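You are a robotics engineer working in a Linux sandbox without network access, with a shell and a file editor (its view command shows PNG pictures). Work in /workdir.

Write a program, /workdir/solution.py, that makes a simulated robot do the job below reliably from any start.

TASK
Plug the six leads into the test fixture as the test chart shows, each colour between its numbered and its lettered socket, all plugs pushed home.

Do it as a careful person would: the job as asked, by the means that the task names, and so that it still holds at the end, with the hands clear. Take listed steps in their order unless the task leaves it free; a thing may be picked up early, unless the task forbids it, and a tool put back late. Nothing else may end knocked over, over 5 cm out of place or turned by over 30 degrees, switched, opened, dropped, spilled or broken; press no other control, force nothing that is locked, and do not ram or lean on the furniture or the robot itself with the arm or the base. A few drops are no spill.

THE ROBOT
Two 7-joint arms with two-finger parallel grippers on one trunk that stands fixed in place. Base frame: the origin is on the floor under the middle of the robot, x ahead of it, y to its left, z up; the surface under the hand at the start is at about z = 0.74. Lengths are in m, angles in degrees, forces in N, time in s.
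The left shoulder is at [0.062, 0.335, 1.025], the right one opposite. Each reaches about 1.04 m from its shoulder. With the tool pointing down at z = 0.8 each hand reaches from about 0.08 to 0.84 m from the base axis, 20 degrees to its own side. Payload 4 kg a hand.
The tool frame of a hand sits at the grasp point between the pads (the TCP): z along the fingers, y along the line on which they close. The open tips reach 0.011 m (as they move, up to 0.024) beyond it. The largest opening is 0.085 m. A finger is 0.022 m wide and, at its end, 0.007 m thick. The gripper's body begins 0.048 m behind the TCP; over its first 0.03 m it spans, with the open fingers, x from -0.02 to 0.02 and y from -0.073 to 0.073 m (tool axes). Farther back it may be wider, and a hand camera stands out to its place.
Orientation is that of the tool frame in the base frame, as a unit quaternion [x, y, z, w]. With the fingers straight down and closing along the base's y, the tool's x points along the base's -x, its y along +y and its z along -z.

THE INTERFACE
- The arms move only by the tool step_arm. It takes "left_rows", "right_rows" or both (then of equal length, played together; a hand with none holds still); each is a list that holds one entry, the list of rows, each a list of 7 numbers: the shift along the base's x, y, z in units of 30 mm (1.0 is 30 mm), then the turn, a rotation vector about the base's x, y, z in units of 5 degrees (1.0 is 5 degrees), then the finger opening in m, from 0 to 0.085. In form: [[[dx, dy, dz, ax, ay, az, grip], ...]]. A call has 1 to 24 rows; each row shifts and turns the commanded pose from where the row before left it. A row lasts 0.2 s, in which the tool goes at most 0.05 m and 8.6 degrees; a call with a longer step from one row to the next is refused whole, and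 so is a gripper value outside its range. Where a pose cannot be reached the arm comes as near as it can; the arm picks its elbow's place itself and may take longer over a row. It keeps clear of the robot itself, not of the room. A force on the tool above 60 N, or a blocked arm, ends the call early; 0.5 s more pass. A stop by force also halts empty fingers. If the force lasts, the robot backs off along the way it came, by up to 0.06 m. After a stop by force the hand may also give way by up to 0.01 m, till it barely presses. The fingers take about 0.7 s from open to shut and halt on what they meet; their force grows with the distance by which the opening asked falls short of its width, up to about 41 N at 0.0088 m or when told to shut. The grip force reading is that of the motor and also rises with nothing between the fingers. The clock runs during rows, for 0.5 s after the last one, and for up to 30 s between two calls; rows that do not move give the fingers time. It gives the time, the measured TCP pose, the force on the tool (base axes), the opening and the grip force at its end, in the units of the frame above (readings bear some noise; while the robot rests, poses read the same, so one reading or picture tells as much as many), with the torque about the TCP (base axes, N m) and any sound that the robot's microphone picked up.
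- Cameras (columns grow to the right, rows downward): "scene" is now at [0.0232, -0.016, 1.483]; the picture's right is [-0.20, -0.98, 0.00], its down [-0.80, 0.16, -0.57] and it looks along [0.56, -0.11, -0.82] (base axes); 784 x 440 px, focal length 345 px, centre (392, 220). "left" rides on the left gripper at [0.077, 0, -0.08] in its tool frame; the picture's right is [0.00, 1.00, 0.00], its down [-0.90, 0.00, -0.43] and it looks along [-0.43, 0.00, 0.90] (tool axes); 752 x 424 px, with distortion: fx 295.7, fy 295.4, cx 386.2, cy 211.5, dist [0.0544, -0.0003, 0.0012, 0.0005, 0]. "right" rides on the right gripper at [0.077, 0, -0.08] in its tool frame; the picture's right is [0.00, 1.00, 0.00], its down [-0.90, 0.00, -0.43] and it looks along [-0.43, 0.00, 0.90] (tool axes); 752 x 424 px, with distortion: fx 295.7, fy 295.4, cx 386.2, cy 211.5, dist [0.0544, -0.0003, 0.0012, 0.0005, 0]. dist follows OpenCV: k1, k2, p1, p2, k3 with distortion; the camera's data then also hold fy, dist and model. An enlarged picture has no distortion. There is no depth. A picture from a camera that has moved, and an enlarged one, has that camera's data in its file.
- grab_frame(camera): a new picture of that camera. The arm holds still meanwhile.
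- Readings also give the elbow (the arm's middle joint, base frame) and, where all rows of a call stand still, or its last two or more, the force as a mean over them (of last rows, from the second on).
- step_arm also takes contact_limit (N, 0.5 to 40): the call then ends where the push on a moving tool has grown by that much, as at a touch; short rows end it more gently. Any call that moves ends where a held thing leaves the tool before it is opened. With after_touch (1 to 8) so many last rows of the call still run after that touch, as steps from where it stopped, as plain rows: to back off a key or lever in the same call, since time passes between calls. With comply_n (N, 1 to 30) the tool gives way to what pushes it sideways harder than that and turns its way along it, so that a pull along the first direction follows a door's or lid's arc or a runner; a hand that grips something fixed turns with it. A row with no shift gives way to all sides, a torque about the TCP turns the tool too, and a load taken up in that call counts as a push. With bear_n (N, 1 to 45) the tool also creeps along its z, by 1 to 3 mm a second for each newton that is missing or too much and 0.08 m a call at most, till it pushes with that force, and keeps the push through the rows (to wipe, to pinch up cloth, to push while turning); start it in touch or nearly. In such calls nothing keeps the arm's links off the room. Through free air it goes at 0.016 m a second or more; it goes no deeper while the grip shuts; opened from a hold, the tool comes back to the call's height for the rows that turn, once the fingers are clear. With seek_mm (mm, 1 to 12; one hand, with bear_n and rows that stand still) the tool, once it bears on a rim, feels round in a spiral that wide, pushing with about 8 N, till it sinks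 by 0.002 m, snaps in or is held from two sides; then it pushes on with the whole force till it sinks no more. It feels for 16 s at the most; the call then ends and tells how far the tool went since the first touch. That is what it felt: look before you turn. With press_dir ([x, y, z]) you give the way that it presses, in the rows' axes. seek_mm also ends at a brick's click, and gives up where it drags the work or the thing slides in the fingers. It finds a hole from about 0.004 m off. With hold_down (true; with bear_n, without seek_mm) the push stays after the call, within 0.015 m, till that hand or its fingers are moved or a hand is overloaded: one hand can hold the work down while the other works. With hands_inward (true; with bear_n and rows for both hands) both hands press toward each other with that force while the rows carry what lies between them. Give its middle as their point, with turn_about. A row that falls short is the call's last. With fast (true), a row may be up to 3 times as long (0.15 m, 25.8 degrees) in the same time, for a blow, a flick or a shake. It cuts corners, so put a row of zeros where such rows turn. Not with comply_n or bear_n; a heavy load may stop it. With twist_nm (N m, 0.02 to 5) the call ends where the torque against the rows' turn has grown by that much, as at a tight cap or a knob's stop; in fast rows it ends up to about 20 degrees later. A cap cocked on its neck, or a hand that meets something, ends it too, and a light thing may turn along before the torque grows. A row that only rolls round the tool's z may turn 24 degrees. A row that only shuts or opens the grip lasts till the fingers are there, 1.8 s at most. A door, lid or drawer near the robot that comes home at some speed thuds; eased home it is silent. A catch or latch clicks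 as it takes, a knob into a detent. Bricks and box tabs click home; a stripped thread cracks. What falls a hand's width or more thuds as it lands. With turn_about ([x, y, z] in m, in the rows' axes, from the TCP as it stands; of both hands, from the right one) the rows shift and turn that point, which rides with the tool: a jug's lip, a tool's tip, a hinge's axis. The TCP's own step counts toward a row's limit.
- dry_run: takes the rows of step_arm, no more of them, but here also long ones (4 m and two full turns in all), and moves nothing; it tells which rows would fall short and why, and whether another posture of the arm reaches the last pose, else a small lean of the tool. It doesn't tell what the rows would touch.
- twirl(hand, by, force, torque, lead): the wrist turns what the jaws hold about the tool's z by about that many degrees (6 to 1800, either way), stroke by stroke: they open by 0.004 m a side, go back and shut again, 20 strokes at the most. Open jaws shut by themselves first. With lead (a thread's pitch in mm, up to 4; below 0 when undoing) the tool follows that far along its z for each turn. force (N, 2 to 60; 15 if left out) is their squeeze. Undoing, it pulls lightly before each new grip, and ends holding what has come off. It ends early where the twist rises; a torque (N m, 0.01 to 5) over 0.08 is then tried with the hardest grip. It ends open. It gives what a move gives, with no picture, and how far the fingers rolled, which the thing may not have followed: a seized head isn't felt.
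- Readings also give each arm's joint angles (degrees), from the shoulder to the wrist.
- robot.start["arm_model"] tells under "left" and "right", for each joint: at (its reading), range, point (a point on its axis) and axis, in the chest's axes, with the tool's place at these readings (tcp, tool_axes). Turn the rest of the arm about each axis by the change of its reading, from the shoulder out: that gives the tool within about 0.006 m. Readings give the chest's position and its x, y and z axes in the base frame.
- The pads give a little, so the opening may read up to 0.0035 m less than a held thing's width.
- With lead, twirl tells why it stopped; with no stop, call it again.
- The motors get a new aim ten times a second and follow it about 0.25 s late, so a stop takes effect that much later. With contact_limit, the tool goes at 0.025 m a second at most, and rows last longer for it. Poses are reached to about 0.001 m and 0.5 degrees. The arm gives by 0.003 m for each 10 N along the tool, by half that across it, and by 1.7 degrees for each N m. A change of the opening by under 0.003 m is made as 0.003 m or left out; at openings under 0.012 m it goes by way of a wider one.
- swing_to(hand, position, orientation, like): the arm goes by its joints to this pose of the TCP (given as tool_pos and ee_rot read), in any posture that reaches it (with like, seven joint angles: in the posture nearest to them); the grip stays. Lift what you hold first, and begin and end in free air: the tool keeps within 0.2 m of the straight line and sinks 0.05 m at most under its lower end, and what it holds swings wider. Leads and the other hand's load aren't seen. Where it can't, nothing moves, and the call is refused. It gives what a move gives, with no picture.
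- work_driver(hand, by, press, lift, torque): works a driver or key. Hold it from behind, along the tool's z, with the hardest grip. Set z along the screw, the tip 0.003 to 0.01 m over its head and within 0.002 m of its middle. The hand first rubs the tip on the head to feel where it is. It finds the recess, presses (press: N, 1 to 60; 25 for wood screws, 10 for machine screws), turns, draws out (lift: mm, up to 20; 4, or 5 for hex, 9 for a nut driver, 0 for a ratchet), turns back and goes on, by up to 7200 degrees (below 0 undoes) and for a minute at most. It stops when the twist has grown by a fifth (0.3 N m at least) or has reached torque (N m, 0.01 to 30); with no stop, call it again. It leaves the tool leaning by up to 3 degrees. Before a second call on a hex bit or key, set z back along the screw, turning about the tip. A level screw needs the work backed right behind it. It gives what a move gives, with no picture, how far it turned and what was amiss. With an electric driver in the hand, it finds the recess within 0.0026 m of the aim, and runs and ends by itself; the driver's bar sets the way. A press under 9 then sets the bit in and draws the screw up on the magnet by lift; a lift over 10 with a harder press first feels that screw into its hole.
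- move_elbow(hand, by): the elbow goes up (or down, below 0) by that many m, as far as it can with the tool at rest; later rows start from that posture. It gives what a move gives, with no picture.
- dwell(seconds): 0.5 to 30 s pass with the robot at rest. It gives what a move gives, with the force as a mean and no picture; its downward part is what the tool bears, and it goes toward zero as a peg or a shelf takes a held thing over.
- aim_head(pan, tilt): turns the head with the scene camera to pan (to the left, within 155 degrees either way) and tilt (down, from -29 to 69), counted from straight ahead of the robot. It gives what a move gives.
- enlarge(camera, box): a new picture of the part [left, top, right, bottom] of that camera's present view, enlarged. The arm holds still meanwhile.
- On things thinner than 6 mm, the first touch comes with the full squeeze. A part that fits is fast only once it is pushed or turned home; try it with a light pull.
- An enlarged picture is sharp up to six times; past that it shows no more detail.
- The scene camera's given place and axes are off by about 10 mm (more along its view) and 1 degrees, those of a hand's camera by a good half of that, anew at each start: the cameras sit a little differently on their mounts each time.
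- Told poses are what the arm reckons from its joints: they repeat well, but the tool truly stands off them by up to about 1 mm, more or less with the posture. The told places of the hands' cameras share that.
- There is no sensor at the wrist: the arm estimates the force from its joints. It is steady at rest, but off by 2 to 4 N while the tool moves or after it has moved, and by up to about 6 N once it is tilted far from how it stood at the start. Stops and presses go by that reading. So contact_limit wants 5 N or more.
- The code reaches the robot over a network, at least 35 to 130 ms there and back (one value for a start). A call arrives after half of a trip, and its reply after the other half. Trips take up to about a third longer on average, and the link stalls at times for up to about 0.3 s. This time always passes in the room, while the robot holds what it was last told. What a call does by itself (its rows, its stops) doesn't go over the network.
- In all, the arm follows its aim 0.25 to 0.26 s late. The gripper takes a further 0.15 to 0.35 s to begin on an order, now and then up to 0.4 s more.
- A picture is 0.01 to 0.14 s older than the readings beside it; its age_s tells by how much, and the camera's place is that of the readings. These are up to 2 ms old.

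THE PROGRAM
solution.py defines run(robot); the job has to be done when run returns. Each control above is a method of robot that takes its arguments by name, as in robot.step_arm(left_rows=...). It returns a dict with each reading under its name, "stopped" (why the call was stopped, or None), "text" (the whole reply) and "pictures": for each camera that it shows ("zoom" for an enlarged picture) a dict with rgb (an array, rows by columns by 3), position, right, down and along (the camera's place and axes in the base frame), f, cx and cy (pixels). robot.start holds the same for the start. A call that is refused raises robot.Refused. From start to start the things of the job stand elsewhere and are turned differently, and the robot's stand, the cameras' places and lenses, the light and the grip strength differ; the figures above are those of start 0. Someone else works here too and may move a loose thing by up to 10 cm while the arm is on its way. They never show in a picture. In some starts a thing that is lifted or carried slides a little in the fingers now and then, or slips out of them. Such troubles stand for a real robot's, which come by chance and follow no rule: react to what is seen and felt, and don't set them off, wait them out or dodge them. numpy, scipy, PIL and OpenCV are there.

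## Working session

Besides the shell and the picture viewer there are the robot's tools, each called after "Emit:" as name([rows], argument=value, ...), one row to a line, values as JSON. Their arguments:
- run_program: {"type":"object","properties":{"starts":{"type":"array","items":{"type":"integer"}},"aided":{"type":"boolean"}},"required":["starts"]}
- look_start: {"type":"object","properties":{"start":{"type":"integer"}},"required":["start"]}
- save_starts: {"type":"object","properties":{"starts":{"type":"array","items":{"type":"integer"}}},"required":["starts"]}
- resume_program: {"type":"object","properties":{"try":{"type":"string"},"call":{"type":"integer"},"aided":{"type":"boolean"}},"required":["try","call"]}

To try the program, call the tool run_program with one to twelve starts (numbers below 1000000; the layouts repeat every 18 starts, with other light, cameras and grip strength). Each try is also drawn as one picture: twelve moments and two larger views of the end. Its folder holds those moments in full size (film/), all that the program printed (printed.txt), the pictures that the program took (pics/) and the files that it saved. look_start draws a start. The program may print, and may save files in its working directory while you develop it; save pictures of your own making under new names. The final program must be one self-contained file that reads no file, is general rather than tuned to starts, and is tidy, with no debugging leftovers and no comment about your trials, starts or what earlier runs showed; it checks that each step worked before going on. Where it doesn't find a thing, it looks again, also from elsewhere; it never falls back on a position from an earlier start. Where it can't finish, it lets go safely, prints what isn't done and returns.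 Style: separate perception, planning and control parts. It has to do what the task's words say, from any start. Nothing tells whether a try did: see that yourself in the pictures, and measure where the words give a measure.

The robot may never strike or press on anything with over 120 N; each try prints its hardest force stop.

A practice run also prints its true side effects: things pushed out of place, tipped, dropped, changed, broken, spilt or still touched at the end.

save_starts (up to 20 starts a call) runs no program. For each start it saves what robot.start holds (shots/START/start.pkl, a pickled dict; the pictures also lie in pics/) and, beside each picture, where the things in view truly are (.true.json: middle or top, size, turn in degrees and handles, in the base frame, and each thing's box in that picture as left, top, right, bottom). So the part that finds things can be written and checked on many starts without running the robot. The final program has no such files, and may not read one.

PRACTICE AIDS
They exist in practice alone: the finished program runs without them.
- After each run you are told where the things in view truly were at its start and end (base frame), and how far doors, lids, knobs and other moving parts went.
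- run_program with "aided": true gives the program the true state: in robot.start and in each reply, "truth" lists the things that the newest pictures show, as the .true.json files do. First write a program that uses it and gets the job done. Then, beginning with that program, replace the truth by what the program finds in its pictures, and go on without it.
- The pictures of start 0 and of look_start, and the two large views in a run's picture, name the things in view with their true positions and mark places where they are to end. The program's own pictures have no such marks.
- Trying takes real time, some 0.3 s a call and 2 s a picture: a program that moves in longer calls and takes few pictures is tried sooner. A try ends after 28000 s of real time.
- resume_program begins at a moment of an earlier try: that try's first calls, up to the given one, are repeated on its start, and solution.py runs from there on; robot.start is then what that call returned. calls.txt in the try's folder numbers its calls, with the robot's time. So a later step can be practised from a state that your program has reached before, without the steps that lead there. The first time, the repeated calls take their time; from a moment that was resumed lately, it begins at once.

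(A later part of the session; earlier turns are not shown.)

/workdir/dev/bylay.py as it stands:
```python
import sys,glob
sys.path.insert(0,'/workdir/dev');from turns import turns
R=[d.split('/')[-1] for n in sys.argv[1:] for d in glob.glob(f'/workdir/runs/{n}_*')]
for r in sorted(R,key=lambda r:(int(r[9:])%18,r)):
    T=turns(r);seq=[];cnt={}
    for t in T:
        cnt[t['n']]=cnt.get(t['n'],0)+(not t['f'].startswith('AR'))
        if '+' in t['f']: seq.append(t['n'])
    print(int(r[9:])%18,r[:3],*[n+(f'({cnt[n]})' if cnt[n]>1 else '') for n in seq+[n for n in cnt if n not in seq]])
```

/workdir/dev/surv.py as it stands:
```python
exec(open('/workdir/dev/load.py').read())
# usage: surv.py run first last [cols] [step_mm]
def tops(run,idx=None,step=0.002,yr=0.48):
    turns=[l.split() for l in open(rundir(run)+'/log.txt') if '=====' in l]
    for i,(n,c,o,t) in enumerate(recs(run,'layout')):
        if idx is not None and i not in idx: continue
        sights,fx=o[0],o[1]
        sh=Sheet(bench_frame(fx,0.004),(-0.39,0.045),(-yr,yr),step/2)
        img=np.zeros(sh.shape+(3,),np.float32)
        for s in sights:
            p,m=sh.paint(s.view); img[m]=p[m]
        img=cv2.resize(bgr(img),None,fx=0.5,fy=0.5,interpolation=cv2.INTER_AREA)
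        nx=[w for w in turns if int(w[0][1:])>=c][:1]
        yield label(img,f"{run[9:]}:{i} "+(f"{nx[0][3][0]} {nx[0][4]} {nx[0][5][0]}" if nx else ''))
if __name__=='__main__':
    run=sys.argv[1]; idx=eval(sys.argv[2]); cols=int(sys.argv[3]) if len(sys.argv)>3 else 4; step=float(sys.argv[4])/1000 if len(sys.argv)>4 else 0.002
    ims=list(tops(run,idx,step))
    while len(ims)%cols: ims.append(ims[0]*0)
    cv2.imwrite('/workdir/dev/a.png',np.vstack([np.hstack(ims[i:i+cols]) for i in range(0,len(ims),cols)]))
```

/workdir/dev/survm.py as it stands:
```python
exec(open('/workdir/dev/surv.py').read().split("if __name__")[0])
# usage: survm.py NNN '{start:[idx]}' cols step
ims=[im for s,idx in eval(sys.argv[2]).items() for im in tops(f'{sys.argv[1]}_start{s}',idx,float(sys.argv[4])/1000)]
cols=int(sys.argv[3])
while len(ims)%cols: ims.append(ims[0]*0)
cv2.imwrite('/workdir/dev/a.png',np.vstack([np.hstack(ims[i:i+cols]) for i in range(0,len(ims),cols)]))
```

```bash
cd /workdir && python3 dev/survm.py 025 '{62:[0,1,2,3,4,6]}' 3 1.2 2>&1 | tail -3; head -60 runs/025_start62/log.txt | cut -c1-220
```

```text
[7 13s] calibrate mount [ 0.1 -0.  -0.5 -1.2 -5.6  2.8] (620.1 -100.3 789.9 | 0.9 0.0 0.0) err 0.20 n 1 (0.7s)
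[28 35s] calibrate mount [-1.6  0.4 -7.1 -3.1 11.4 -1.5] (624.4 -111.0 790.2 | 0.0 0.0 0.0) err 0.37 n 7 (1.4s)
[48 60s] calibrate mount [ 4.1 -1.8  8.2  0.9  2.1  8.7] (624.9 -110.6 790.1 | -0.2 0.0 0.0) err 0.29 n 6 (1.4s)
[53 68s] read_chart yellow1 yellowA blue2 blueC white3 whiteB red4 redE black5 blackF orange6 orangeD (0.1s)
[56 70s] calibrate mount [ 2.  -1.9  2.9  2.2  1.2 17. ] (624.6 -110.8 790.1 | -0.1 0.0 0.0) err 0.14 n 1 (1.1s)
[61 70s] __init__ blab(-40,-178,8,q0.9) blat(-49,-119,8,q0.8) blub(-73,-349,8,q0.9) blut(-82,-289,8,q1.0) orab(-92,55,22,q0.9) orat(-102,105,22,q1.0) redb(-70,298,-15,q0.9) redt(-57,356,-15,q0.9) whib(-96,182,-15,q0.9) w
[61 70s] __init__ ORDER yB oT kB oB wB wT yT kT bB bT rT rB 17.9
[61 70s] ===== plain black barrel (584.4 -288.7 746.6 | 7.5 0.0 0.0) q0.87
[70 99s] fit_plug 3 black barrel (584.4 -288.8 746.6 | 8.0 0.7 0.1) q0.96 moved (0.0 -0.1 0.0 | 0.5 0.7 0.1) (0.6s)
[70 99s] measure_plug black barrel (584.4 -288.8 746.6 | 8.0 0.0 0.0) q0.96 (11.7s)
[70 99s] inspect right
[70 99s] way_out [-15.   0.   5.] stay=False
[74 108s] grasp (-5.0 0.0 -3.2 | 0.0 12.0 0.0) open 23 yaw 8 snag 0 entry [0. 0. 0.]
[75 108s] fit_plug 1 black barrel (583.2 -288.9 747.5 | 7.6 0.0 0.0) q0.97 moved (-1.2 0.0 0.9 | -0.3 0.0 0.0) (0.8s)
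[77 112s] took (5.5 0.0 2.3 | 0.0 -12.2 0.0) 12.9
[80 118s] cord_on - (0.0s)
[82 123s] fit_plug 1 black barrel (484.8 -375.7 826.9 | -0.3 -9.9 0.1) q0.61 moved (-0.7 -0.3 -0.5 | -0.3 2.1 0.1) (0.3s)
[87 134s]    step_arm heard: snap
[90 137s] plug_in -15.0,0.1,-0.4/-0N -3.3,-0.0,-0.6/7N -1.4,0.2,-0.8/12N -0.0,0.1,-0.7/12N 1.3,0.2,-0.7/13N*snap 1.3,0.2,-0.8/3N 1.3,0.2,-0.8/3N 2.3,0.0,-0.8/1N
[96 149s] __init__ blat(-49,-119,8,q0.9) blub(-73,-349,8,q0.9) blut(-82,-289,8,q0.9) orab(-92,55,22,q0.9) orat(-102,105,22,q1.0) redb(-70,298,-15,q0.9) redt(-57,356,-15,q0.9) whib(-96,182,-15,q0.9) whit(-84,241,-15,q0.9)
[96 149s] __init__ ORDER yB oT oB wB wT yT kT bB bT rT rB 17.9
[96 149s] ===== plain yellow barrel (504.5 -184.6 746.6 | -15.0 0.0 0.0) q0.82
[105 172s] fit_plug 3 yellow barrel (505.4 -184.2 746.1 | -11.9 -0.2 0.1) q0.94 moved (0.8 0.6 -0.5 | 3.1 -0.2 0.1) (0.3s)
[105 172s] measure_plug yellow barrel (505.4 -184.2 746.6 | -11.9 -0.0 0.0) q0.94 (5.2s)
[105 172s] inspect right
[105 172s] way_out [-14.   6.   5.] stay=False
[109 180s] grasp (-5.0 0.0 -3.2 | 0.0 12.0 0.0) open 23 yaw -12 snag 0 entry [0. 0. 0.]
[110 180s] fit_plug 1 yellow barrel (503.5 -183.7 748.0 | -11.9 -0.0 -0.0) q0.95 moved (-2.0 0.1 1.5 | -0.0 -0.0 -0.0) (0.3s)
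[112 183s] took (5.1 0.0 2.8 | 0.0 -11.9 0.0) 12.9
[115 188s] cord_on - (0.0s)
[117 190s] fit_plug 1 yellow barrel (483.7 -150.5 828.1 | -0.7 -11.6 0.1) q0.78 moved (-0.7 0.0 0.6 | -0.2 0.4 0.0) (0.1s)
[122 201s]    step_arm heard: snap
[125 204s] plug_in -15.0,-0.2,0.1/0N -5.2,0.3,0.6/9N -3.1,0.2,0.6/13N -1.6,0.5,0.8/12N -0.1,0.4,0.6/15N*snap 0.0,0.4,0.4/3N 0.0,0.4,0.4/3N 0.7,-0.1,-0.5/1N
[131 215s] __init__ blat(-49,-119,8,q0.9) blub(-73,-349,8,q0.9) blut(-82,-289,8,q0.9) orab(-92,55,22,q0.9) orat(-102,106,22,q1.0) redb(-70,298,-15,q0.9) redt(-57,356,-15,q0.9) whib(-96,182,-15,q0.9) whit(-84,241,-15,q0.9
[131 215s] __init__ ORDER oB oT wB wT yT kT bB bT rT rB 11.4
[131 215s] ===== plain orange barrel (532.7 -55.7 746.6 | 22.5 0.0 0.0) q0.93
[140 240s] fit_plug 3 orange barrel (534.1 -55.3 746.3 | 23.3 -0.6 -0.1) q0.94 moved (0.5 0.2 -0.2 | 0.8 -0.6 -0.1) (0.3s)
[140 240s] measure_plug orange barrel (534.1 -55.3 746.6 | 23.3 -0.0 -0.0) q0.94 (3.0s)
[140 240s] inspect right
[140 240s] way_out [-14.  -6.   5.] stay=False
[144 247s] grasp (-5.0 -0.0 -3.2 | 0.0 12.0 0.0) open 23 yaw 23 snag 0 entry [0. 0. 0.]
[145 247s] fit_plug 1 orange barrel (532.0 -56.1 748.5 | 23.3 -0.0 -0.0) q1.00 moved (-2.2 0.1 2.0 | 0.1 -0.0 -0.0) (0.2s)
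[147 251s] took (5.8 -0.0 2.4 | 0.0 -12.1 0.0) 12.9
[150 256s] cord_on - (0.0s)
[152 266s] fit_plug 1 orange barrel (483.3 -286.9 828.0 | -0.1 -9.3 0.0) q0.79 moved (-1.7 0.1 0.0 | -0.1 2.6 0.0) (0.1s)
[155 275s]    step_arm heard: snap
[158 278s] plug_in -15.7,-0.6,0.3/-1N -4.7,0.3,0.3/7N -0.7,0.3,0.5/8N*snap -0.7,0.2,0.3/-0N -0.7,0.3,0.3/-0N -0.9,-0.7,0.5/-1N
[164 289s] __init__ blat(-48,-119,15,q0.9) blub(-73,-349,8,q0.9) blut(-82,-290,8,q0.9) orat(-102,104,38,q0.9) redb(-70,298,-15,q0.9) redt(-57,357,-15,q0.9) whib(-96,182,-15,q0.9) whit(-84,241,-15,q0.9) yelt(-16,-21,60,q0
[164 289s] __init__ ORDER oT wB wT yT kT bB bT rT rB 7.4
[164 289s] ===== plain orange two-pin (522.8 -6.6 746.6 | 37.5 0.0 0.0) q0.91
[173 316s] fit_plug 3 orange two-pin (523.6 -6.0 745.7 | 39.6 -0.9 -0.4) q0.96 moved (1.0 -0.0 -0.8 | 2.1 -0.9 -0.4) (0.1s)
[173 316s] measure_plug orange two-pin (523.6 -6.0 746.6 | 39.6 -0.0 -0.0) q0.96 (5.4s)
[173 316s] inspect right
[173 316s] way_out [-11. -11.   5.] stay=False
[177 325s] grasp (-5.0 -0.0 -3.2 | 0.0 12.0 -0.0) open 29 yaw 40 snag 0 entry [0. 0. 0.]
[178 325s] fit_plug 1 orange two-pin (523.1 -6.2 746.6 | 40.1 0.0 0.0) q0.95 moved (-0.5 0.2 0.0 | 0.5 0.0 0.0) (0.1s)
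[180 328s] took (6.4 -0.0 1.6 | 0.0 -12.1 0.0) 19.1
[183 334s] cord_on - (0.0s)
[185 336s] fit_plug 1 orange two-pin (485.6 -70.7 827.3 | -0.6 -12.0 -0.2) q0.83 moved (0.1 -0.3 -0.7 | -0.2 0.1 0.0) (0.1s)
[193 350s]    step_arm heard: snap
```

View /workdir/dev/a.png

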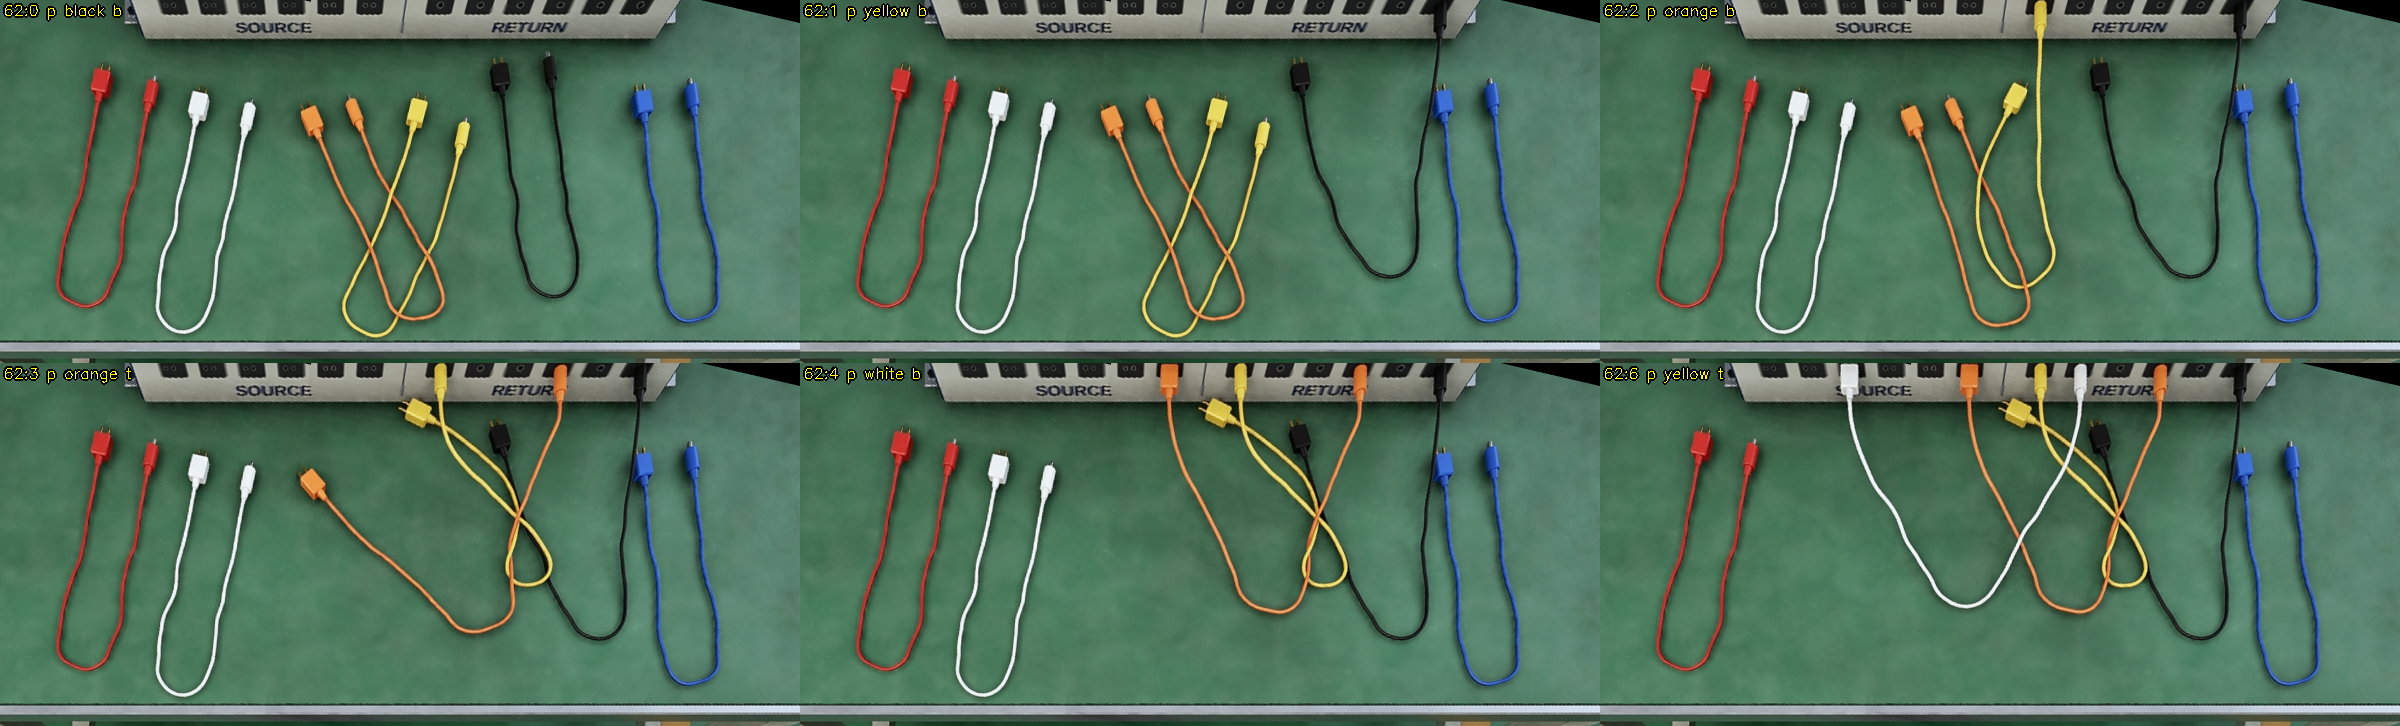

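```bash
cd /workdir; grep -n "yellow two-pin" runs/025_start62/log.txt | head -12 | cut -c1-220; sed -n '/===== .*yellow two-pin/,+8p' runs/025_start62/log.txt | head -30 | cut -c1-200; python3 dev/bylay.py 016 020 021 025 2>&1 | cut -c1-200
```

```text
92:[281 512s] ===== plain yellow two-pin (608.6 -131.8 746.6 | 60.0 0.0 0.0) q0.78
93:[290 531s] fit_plug 3 yellow two-pin (608.4 -132.6 745.7 | 62.5 -1.4 -0.3) q0.82 moved (-0.8 -0.2 -0.9 | 2.5 -1.4 -0.3) (0.1s)
94:[290 531s] fit_plug 3 yellow two-pin (608.4 -132.6 745.7 | 61.9 -2.9 2.1) q0.81 moved (-0.4 -0.7 -2.1 | 2.0 0.7 -1.1) (0.1s)
95:[290 531s] measure_plug yellow two-pin (608.4 -132.6 746.7 | 62.5 -0.0 -0.0) q0.82 (3.7s)
97:[290 531s] PRINT yellow two-pin plug: there is no way to take it
100:[296 547s] ===== plain yellow two-pin (608.6 -131.8 746.6 | 60.0 0.0 0.0) q0.78
101:[305 566s] fit_plug 3 yellow two-pin (608.4 -132.6 745.9 | 62.6 -1.2 -0.2) q0.81 moved (-0.0 0.2 -0.8 | 2.6 -1.2 -0.2) (0.1s)
102:[305 566s] fit_plug 3 yellow two-pin (608.4 -132.6 745.7 | 61.4 -3.9 2.6) q0.81 moved (0.5 -0.8 -2.5 | 2.2 1.3 -1.1) (0.1s)
103:[305 566s] fit_plug 3 yellow two-pin (608.6 -132.8 745.2 | 61.7 -3.1 11.2) q0.79 moved (0.2 -1.5 -4.1 | 0.5 0.5 -6.8) (0.1s)
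104:[305 566s] measure_plug yellow two-pin (608.4 -132.6 747.4 | 61.4 -3.8 0.0) q0.81 (5.1s)
106:[305 566s] PRINT yellow two-pin plug: there is no way to take it
135:[378 729s] ===== plain yellow two-pin (608.6 -131.8 746.6 | 60.0 0.0 0.0) q0.78
[281 512s] ===== plain yellow two-pin (608.6 -131.8 746.6 | 60.0 0.0 0.0) q0.78
[290 531s] fit_plug 3 yellow two-pin (608.4 -132.6 745.7 | 62.5 -1.4 -0.3) q0.82 moved (-0.8 -0.2 -0.9 | 2.5 -1.4 -0.3) (0.1s)
[290 531s] fit_plug 3 yellow two-pin (608.4 -132.6 745.7 | 61.9 -2.9 2.1) q0.81 moved (-0.4 -0.7 -2.1 | 2.0 0.7 -1.1) (0.1s)
[290 531s] measure_plug yellow two-pin (608.4 -132.6 746.7 | 62.5 -0.0 -0.0) q0.82 (3.7s)
[290 531s] inspect left
[290 531s] PRINT yellow two-pin plug: there is no way to take it
[296 547s] __init__ blat(-48,-119,15,q0.9) blub(-73,-349,8,q0.9) blut(-82,-290,8,q0.9) redb(-69,298,-15,q0.9) redt(-57,357,-15,q0.9) yelt(-16,-21,60,q0.8)
[296 547s] __init__ ORDER yT kT bB bT rT rB 7.2
[296 547s] ===== plain yellow two-pin (608.6 -131.8 746.6 | 60.0 0.0 0.0) q0.78
[378 729s] ===== plain yellow two-pin (608.6 -131.8 746.6 | 60.0 0.0 0.0) q0.78
[387 751s] fit_plug 3 yellow two-pin (608.3 -132.7 746.2 | 62.5 -1.2 0.1) q0.81 moved (-0.1 0.3 -0.5 | 2.5 -1.2 0.1) (0.1s)
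[387 751s] fit_plug 3 yellow two-pin (608.3 -132.6 746.1 | 62.1 -2.8 0.3) q0.81 moved (0.1 -0.4 -1.4 | 2.0 0.8 -0.4) (0.1s)
[387 751s] measure_plug yellow two-pin (608.3 -132.7 746.7 | 62.5 -0.0 0.0) q0.81 (7.5s)
[387 751s] inspect left
[387 751s] PRINT yellow two-pin plug: there is no way to take it
[393 767s] __init__ blat(-48,-119,15,q0.9) blub(-73,-349,8,q0.9) blut(-82,-290,8,q0.9) redb(-290,57,-82,q0.9) yelt(-16,-21,60,q0.8)
[393 767s] __init__ ORDER yT kT rB bB bT 5.9
[393 767s] ===== plain black two-pin (576.4 -229.7 746.6 | 15.0 0.0 0.0) q0.87
[499 978s] ===== plain yellow two-pin (611.6 -124.8 746.6 | 75.0 0.0 0.0) q0.80
[508 994s] fit_plug 3 yellow two-pin (612.3 -125.4 746.3 | 76.6 -0.8 -0.1) q0.81 moved (-0.7 0.1 -0.4 | 1.6 -0.8 -0.1) (0.1s)
[508 994s] fit_plug 3 yellow two-pin (612.1 -125.4 746.4 | 74.3 -5.9 -0.6) q0.81 moved (-0.0 -0.5 -2.1 | 3.3 2.8 -0.3) (0.1s)
[508 994s] measure_plug yellow two-pin (612.3 -125.4 746.7 | 76.6 -0.0 -0.0) q0.81 (3.7s)
[508 994s] inspect left
[508 994s] PRINT yellow two-pin plug: there is no way to take it
[514 1010s] __init__ blub(-74,-348,-8,q0.9) blut(-289,-61,68,q1.0) yelt(-13,-14,75,q0.8)
[514 1010s] __init__ ORDER yT bB bT 5.5
[514 1010s] ===== plain blue barrel (550.1 -458.7 746.6 | -7.5 0.0 0.0) q0.93
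[593 1161s] ===== plain yellow two-pin (611.6 -123.8 746.6 | 75.0 0.0 0.0) q0.82
[602 1175s] fit_plug 3 yellow two-pin (611.6 -124.6 746.5 | 73.5 -0.9 0.1) q0.81 moved (-0.8 -0.3 -0.1 | -1.5 -0.9 0.1) (0.1s)
[602 1175s] fit_plug 3 yellow two-pin (611.6 -124.6 746.5 | 72.4 -3.5 0.3) q0.81 moved (-0.4 -0.7 -1.2 | 2.0 1.3 0.0) (0.1s)
0 020 kB oB wT oT yT yB(3) kT wB rT rB bB bT(2)
0 025 kB yB oB oT kT wB wT yT bB bT(2) rT rB
1 016 oB oT kB wT yT bB rT kT(3) yB(6) rB wB bT
1 020 oB oT kB wT yT bB rT rB wB bT yB(5) kT(9)
1 021 kB wT oB oT yT yB(4) kT(5) wB bB bT rT rB
1 025 wT yB oB oT yT(2) wB kB kT bB bT rT rB
2 020 yB oB oT wT yT wB kT kB bB bT(2) rT rB
2 025 yB oB oT wT yT(2) wB bB bT kT kB rT rB
3 016 oT wT yT oB yB wB rT kT kB bB rB bT(2)
3 020 oT wT yT oB yB(3) kT kB wB bB bT rT rB(2)
3 021 yB oT kT kB oB(4) wB wT yT rT rB bB bT(3)
3 025 oT wT yT oB yB(2) kB kT wB rT rB(3) bB bT(2)
4 016 kB oB oT kT wT rT yT wB yB rB bB bT
4 020 kB wT oB oT kT yT(2) wB yB(2) bB bT rT rB
5 016 wT oT yT yB kB kT bB(3) bT wB rT rB(2) bB(3) oB(11)
5 020 kB wT oB oT yT yB kT wB bB bT rT rB
5 021 oT wT yT yB kB kT oB(2) wB bB bT rT rB
5 025 wT oT kT kB yT yB oB wB bB rT rB bT(4)
6 016 yB kB oB oT wT yT rT wB(2) kT rB bB bT
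6 021 kB wT yB oB oT yT wB kT rT rB bB bT
7 016 yB kB oB oT wT yT kT(2) wB rT rB bB bT(11)
7 020 kB oB oT kT yB wB wT bB rT rB bT yT(5)
7 021 kB oB oT yB wT yT kT wB bB bT rT rB
7 025 kB oB oT kT yB wB wT yT bB bT rT rB
8 020 kB yT yB oB oT kT wB wT(2) rT rB bB(2) bT
8 025 kB yB oB oT wB wT rT kT rB bB bT yT(20)
9 016 wT yB oB oT yT kB(2) kT bB bT(3) wB rT rB
9 020 yB oB oT wT yT wB kB kT bB bT(4) rT rB
9 021 wT yT yB kB oB oT(2) bB wB rT kT(7) rB bT(20)
9 025 yB kB wT oB oT yT(2) kT(3) bB wB bT(2) rT rB
10 020 kB yB(2) oB oT(2) wB wT yT kT(2) bB bT rT rB
11 016 wT kB yB oB oT yT kT bB wB bT rT(2) rB
11 021 kB yB oB oT wT yT(2) wB kT(2) rT rB bB bT
12 020 kB oB oT wT yT yB wB(2) rT rB(3) bB bT kT(8)
12 021 oB oT wT kB yT yB wB rT rB bB bT kT(5)
12 025 kB yB oB oT wT yT(2) kT(2) wB rT rB bB bT
13 020 kB oB oT yB kT wT wB yT(2) rT rB bB bT
13 025 oB oT yB kB wT kT wB yT(2) rT rB bB bT
14 016 wT oT yT wB yB kT kB oB rT rB bB bT
14 021 wT oT yT yB kT kB oB wB rT rB bB bT
14 025 wT oT yT yB kB kT oB wB bB bT rT rB
15 016 oT wT yT yB kT kB oB(2) wB rT rB bB bT
15 021 wT oT yT yB oB(2) bB kT(6) bT kB(21) wB(2) rT rB
15 025 yB oT wB wT yT kT bB bT kB(6) oB(2) rT rB
16 016 yB kB oB wT oT yT kT wB bB bT rT rB(4)
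16 021 kB oB oT wT yT yB kT wB rT rB(2) bB bT
17 016 kB wT oT yT kT oB yB wB(2) bB rT rB bT
17 021 kB wT oT yT kT oB yB wB(2) rT rB bB bT
```

```bash
cd /workdir && cat src/45_bench.py
```

```text
# ======================================================================================
# Perception: what lies round the plugs
# ======================================================================================

def thick_part(mask, cells):
    return cv2.morphologyEx(np.uint8(mask), cv2.MORPH_OPEN, cv2.getStructuringElement(cv2.MORPH_ELLIPSE, (cells, cells)))


@dataclass(frozen=True, eq=False)
class Clutter:
    """What lies near a plug, as a point for each square mm."""
    tops: np.ndarray  # of everything
    solids: np.ndarray  # the tops of other plugs, which do not give way under a finger
    cord: list  # frames along the plug's own cord, which is no part of the rest


def trace_cord(sights, plug, bench_z):
    """Frames along a plug's cord, 1 cm apart and heading toward the plug, as far as the sights show it."""
    index = COLOURS.index(plug.colour)
    images = [cv2.GaussianBlur(sight.shares[..., index] - 0.5 * sight.shares[..., MAT], (0, 0),
                               0.001 * sight.view.scale_at(plug.frame.origin)) for sight in sights]

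    def evidence(points):
        pixels = [sight.view.project(points) for sight in sights]
        return np.mean([look_up(image, at) * sight.view.shows(at) for sight, image, at in zip(sights, images, pixels)], axis=0)

    paths, scores = plug.frame.outer([[[-BODY_HALF_LENGTH, 0, 0], [SLEEVE_END, 0, 0]]]), np.zeros(1)
    swerves = box_part(*[(-0.007, -0.0035, -0.0013, 0.0, 0.0013, 0.0035, 0.007)] * 3)
    for _ in range(9):
        ways = paths[:, -1:] - paths[:, -2:-1] + swerves
        ends = paths[:, -1:] + 0.01 * ways / np.linalg.norm(ways, axis=-1, keepdims=True)
        ends[..., 2] = ends[..., 2].clip(bench_z + CORD_RADIUS)
        totals = scores[:, None] + evidence(ends) + evidence((ends + paths[:, -1:]) / 2) - 12000 * (swerves ** 2).sum(1)
        kept = np.unravel_index(np.argsort(-totals, axis=None)[:200], totals.shape)
        paths, scores = np.concatenate([paths[kept[0]], ends[kept][:, None]], axis=1), totals[kept]
    path, seen = paths[0], evidence(paths[:1])[0] > 0.4
    frames = []
    for step in range(2, len(path) - 1):
        if not seen[step - 2:step + 1].any():
            break
        way = path[step - 1] - path[step + 1]
        frames += [Frame(path[step], bearing(way), bearing((np.hypot(*way[:2]), way[2])))] * int(seen[step])
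    return frames


def find_clutter(sights, plug, bench_z):
    """Whatever lies near a plug, as far as the sights agree on it."""
    sheet = Sheet.square(Frame(np.r_[plug.frame.origin[:2], bench_z]), 0.09, 0.001)
    points, cord = sheet.points(), trace_cord(sights, plug, bench_z)
    beliefs = []  # of each pixel: 0 for the mat, 1 for a thing, between them where it can't be told
    covers = []  # the pixels in which another lead hides the plug
    for sight in sights:
        def draw(frames, parts):
            return fill_hulls(sight.blank.shape, [sight.view.project(frame.outer(part)) for frame, part in product(frames, parts)])

        def foreign(colours):
            return thick_part(sum(sight.shares[..., COLOURS.index(colour)] for colour in colours if colour != plug.colour) > 0.7, 5)

        own = draw([plug.frame], [BODY[plug.kind], SLEEVE, *PINS[plug.kind]])
        own |= ((draw([plug.frame], [round_part((SLEEVE_END, 0.004), (-0.04, 0.008))])
                 | draw(cord, [round_part((-0.013, 0.006), (0.013, 0.006))]))
                & grow(sight.shares[..., COLOURS.index(plug.colour)] > 0.5, 2))
        body = grow(draw([plug.frame], [BODY[plug.kind], SLEEVE]), 3)
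        beside = foreign(COLOURS if plug.colour in HUES else HUES) > grow(draw([plug.frame], PINS[plug.kind]), 3) | body
        beliefs.append(np.float32(np.where(sight.blank | (grow(own, 3) > beside), 0.5, sight.shares[..., MAT] < 0.5)))
        covers.append(body & foreign(HUES))

    def filled(height):
        pixels = [sight.view.project(points + height * UP) for sight in sights]
        votes = np.array([np.where(sight.view.shows(at), look_up(belief, at), 0.5)
                          for sight, belief, at in zip(sights, beliefs, pixels)])
        return thick_part((votes.min(0) > 0.25) & (votes.mean(0) > 0.74), 3)

    low, solid = filled(CORD_RADIUS), thick_part(filled(BODY_HALF_HEIGHT), 9)
    flat_cords = grow(low > grow(thick_part(low, 11), 2), 1)
    for sight, belief, covered in zip(sights, beliefs, covers):
        belief[look_up(flat_cords, sheet.cell(sight.view.ground(bench_z + CORD_RADIUS))) > 0] *= 0.5
        other_half = thick_part((belief == 1) & (sight.shares[..., COLOURS.index(plug.colour)] > 0.7), 5)
        belief[other_half > 0] = 1.3  # of the same lead, which does not stand out where it runs over the plug
        belief[thick_part(covered, 5) > 0] = 1
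    top = 2 * CORD_RADIUS * low
    for height in np.arange(0.006, 0.062, 0.003):
        top[filled(height) > 0] = height + CORD_RADIUS
    return Clutter((points + top[..., None] * UP)[top > 0], points[solid > 0] + 2 * BODY_HALF_HEIGHT * UP,
                   [frame for frame in cord if np.linalg.norm(frame.origin - plug.frame.origin) < 0.078])


def find_mat_edge(sight, fixture):
    """How far toward the robot the mat reaches, as an x of the fixture's frame."""
    sheet = Sheet(bench_frame(fixture), (-0.6, -0.15), (-0.4, 0.4), 0.002)
    seen = sight.view.shows(sight.view.project(sheet.points()))
    bare = sight.at(sheet.points())[..., MAT].sum(1) <= 0.4 * seen.sum(1)
    return -0.146 - sheet.step * np.r_[bare, True].argmax()


class Layout:
    """Where the wanted plugs lie on the bench, and where there is room. `mirages` are finds that close looks did not bear out."""

    def __init__(self, sights, fixture, mat_edge, wanted, mirages=()):
        self.mat_edge, self.wanted, self.mirages = mat_edge, wanted, mirages
        self.sheet = Sheet(bench_frame(fixture, BODY_HALF_HEIGHT), (mat_edge - 0.03, 0.03), (-0.56, 0.56), 0.001)
        shares = np.max([sight.at(self.sheet.points()) for sight in sights], axis=0)
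        self.taken, self.blank = shares[..., MAT] < 0.6, shares.sum(-1) < 0.3
        self.colours = cv2.GaussianBlur(shares, (0, 0), 1.6)[..., :MAT].argmax(-1)
        self.plugs = {}
        self.add_plugs(sights)

    @property
    def missing(self):
        return sorted(self.wanted - set(self.plugs))

    def add_plugs(self, sights):
        def alike(plug, others):
            return [other.colour for other in others if np.linalg.norm(plug.frame.origin - other.frame.origin) < 0.012]

        known, missing = list(self.plugs.values()), self.missing
        for colour in {colour for colour, _ in missing}:
            spotted = [plug for sight in sights for plug in spot_plugs(sight, self.sheet, colour)
                       if not alike(plug, known) and alike(plug, self.mirages).count(colour) < 1 + 4 * plug.quality]
            for plug in best_ends(spotted, [kind for kind in KINDS if (colour, kind) in missing]):
                self.plugs[plug.name] = plug

    def lead(self, colour):
        return self.taken & ~self.blank & (self.colours == COLOURS.index(colour))

    def room_at(self, colour, places):
        """How far each of a table of places is from everything but the lead of this colour."""
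        others = thick_part(self.taken > grow(self.lead(colour), 2), 2)
        return look_up(np.float32(ndimage.distance_transform_edt(1 - others) * self.sheet.step), self.sheet.cell(places))

    def bend(self, plug, other_end):
        """Where a plug's cord turns back: the visible part that is furthest from both ends."""
        _, parts, stats, _ = cv2.connectedComponentsWithStats(thick_part(self.lead(plug.colour), 2))
        points = np.vstack([plug.frame.outer([-0.08, 0, 0]), self.sheet.points()[(parts > 0) & (stats[parts, 4] > 150)]])
        lengths = np.linalg.norm(points - plug.frame.origin, axis=1) + np.linalg.norm(points - other_end, axis=1)
        return points[np.argmax(lengths * (lengths < CORD_LENGTH + 0.06))]

    def overhang(self, colour):
        """Frames along a cord that runs off the mat's near edge, heading inward; none if it does not."""
        points = self.sheet.points()
        inside = self.sheet.frame.inner(points)[..., 0] - self.mat_edge
        count, parts = cv2.connectedComponents(thick_part(self.lead(colour), 2))
        for part in range(1, count):
            cord, depths = points[parts == part], inside[parts == part]
            if depths.min() < 0.008 and depths.max() > 0.025:
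                rings = np.int32(np.linalg.norm(cord - cord[depths.argmin()], axis=1) / 0.01)
                stations = [cord[rings == ring].mean(0) for ring in np.unique(rings)[1:10]]
                return [Frame(here, bearing(after - before)) for before, here, after in zip(stations, stations[1:], stations[2:])]
        return []


EMPTY, PROUD, HOME = "empty", "proud", "home"


def socket_state(view, unused, fixture, socket):
    """Whether a socket holds a plug and how deep, by how it differs from a view of it `unused`."""
    y, half = SOCKET_Y[socket], 0.007 if socket in NUMBERS else 0.004
    back = Sheet(fixture, (-0.025, -0.016), (y - 0.005, y + 0.005), 0.001)
    now, before = (back.paint(v)[0] for v in (view, unused))
    covered = (np.abs(now - before).max(-1) > 0.25 * before.max()).mean()
    rims = Sheet(replace(fixture, pitch=90.0), (-0.001, 0.003), (y - half, y + half), 0.0005)
    now, before = (rims.paint(v)[0].mean(-1).ravel() for v in (view, unused))
    if np.corrcoef(now, before)[0, 1] > 0.5 and now.mean() < 1.8 * before.mean():
        return PROUD if covered > 0.55 else EMPTY
    return HOME if covered > 0.4 else EMPTY
```

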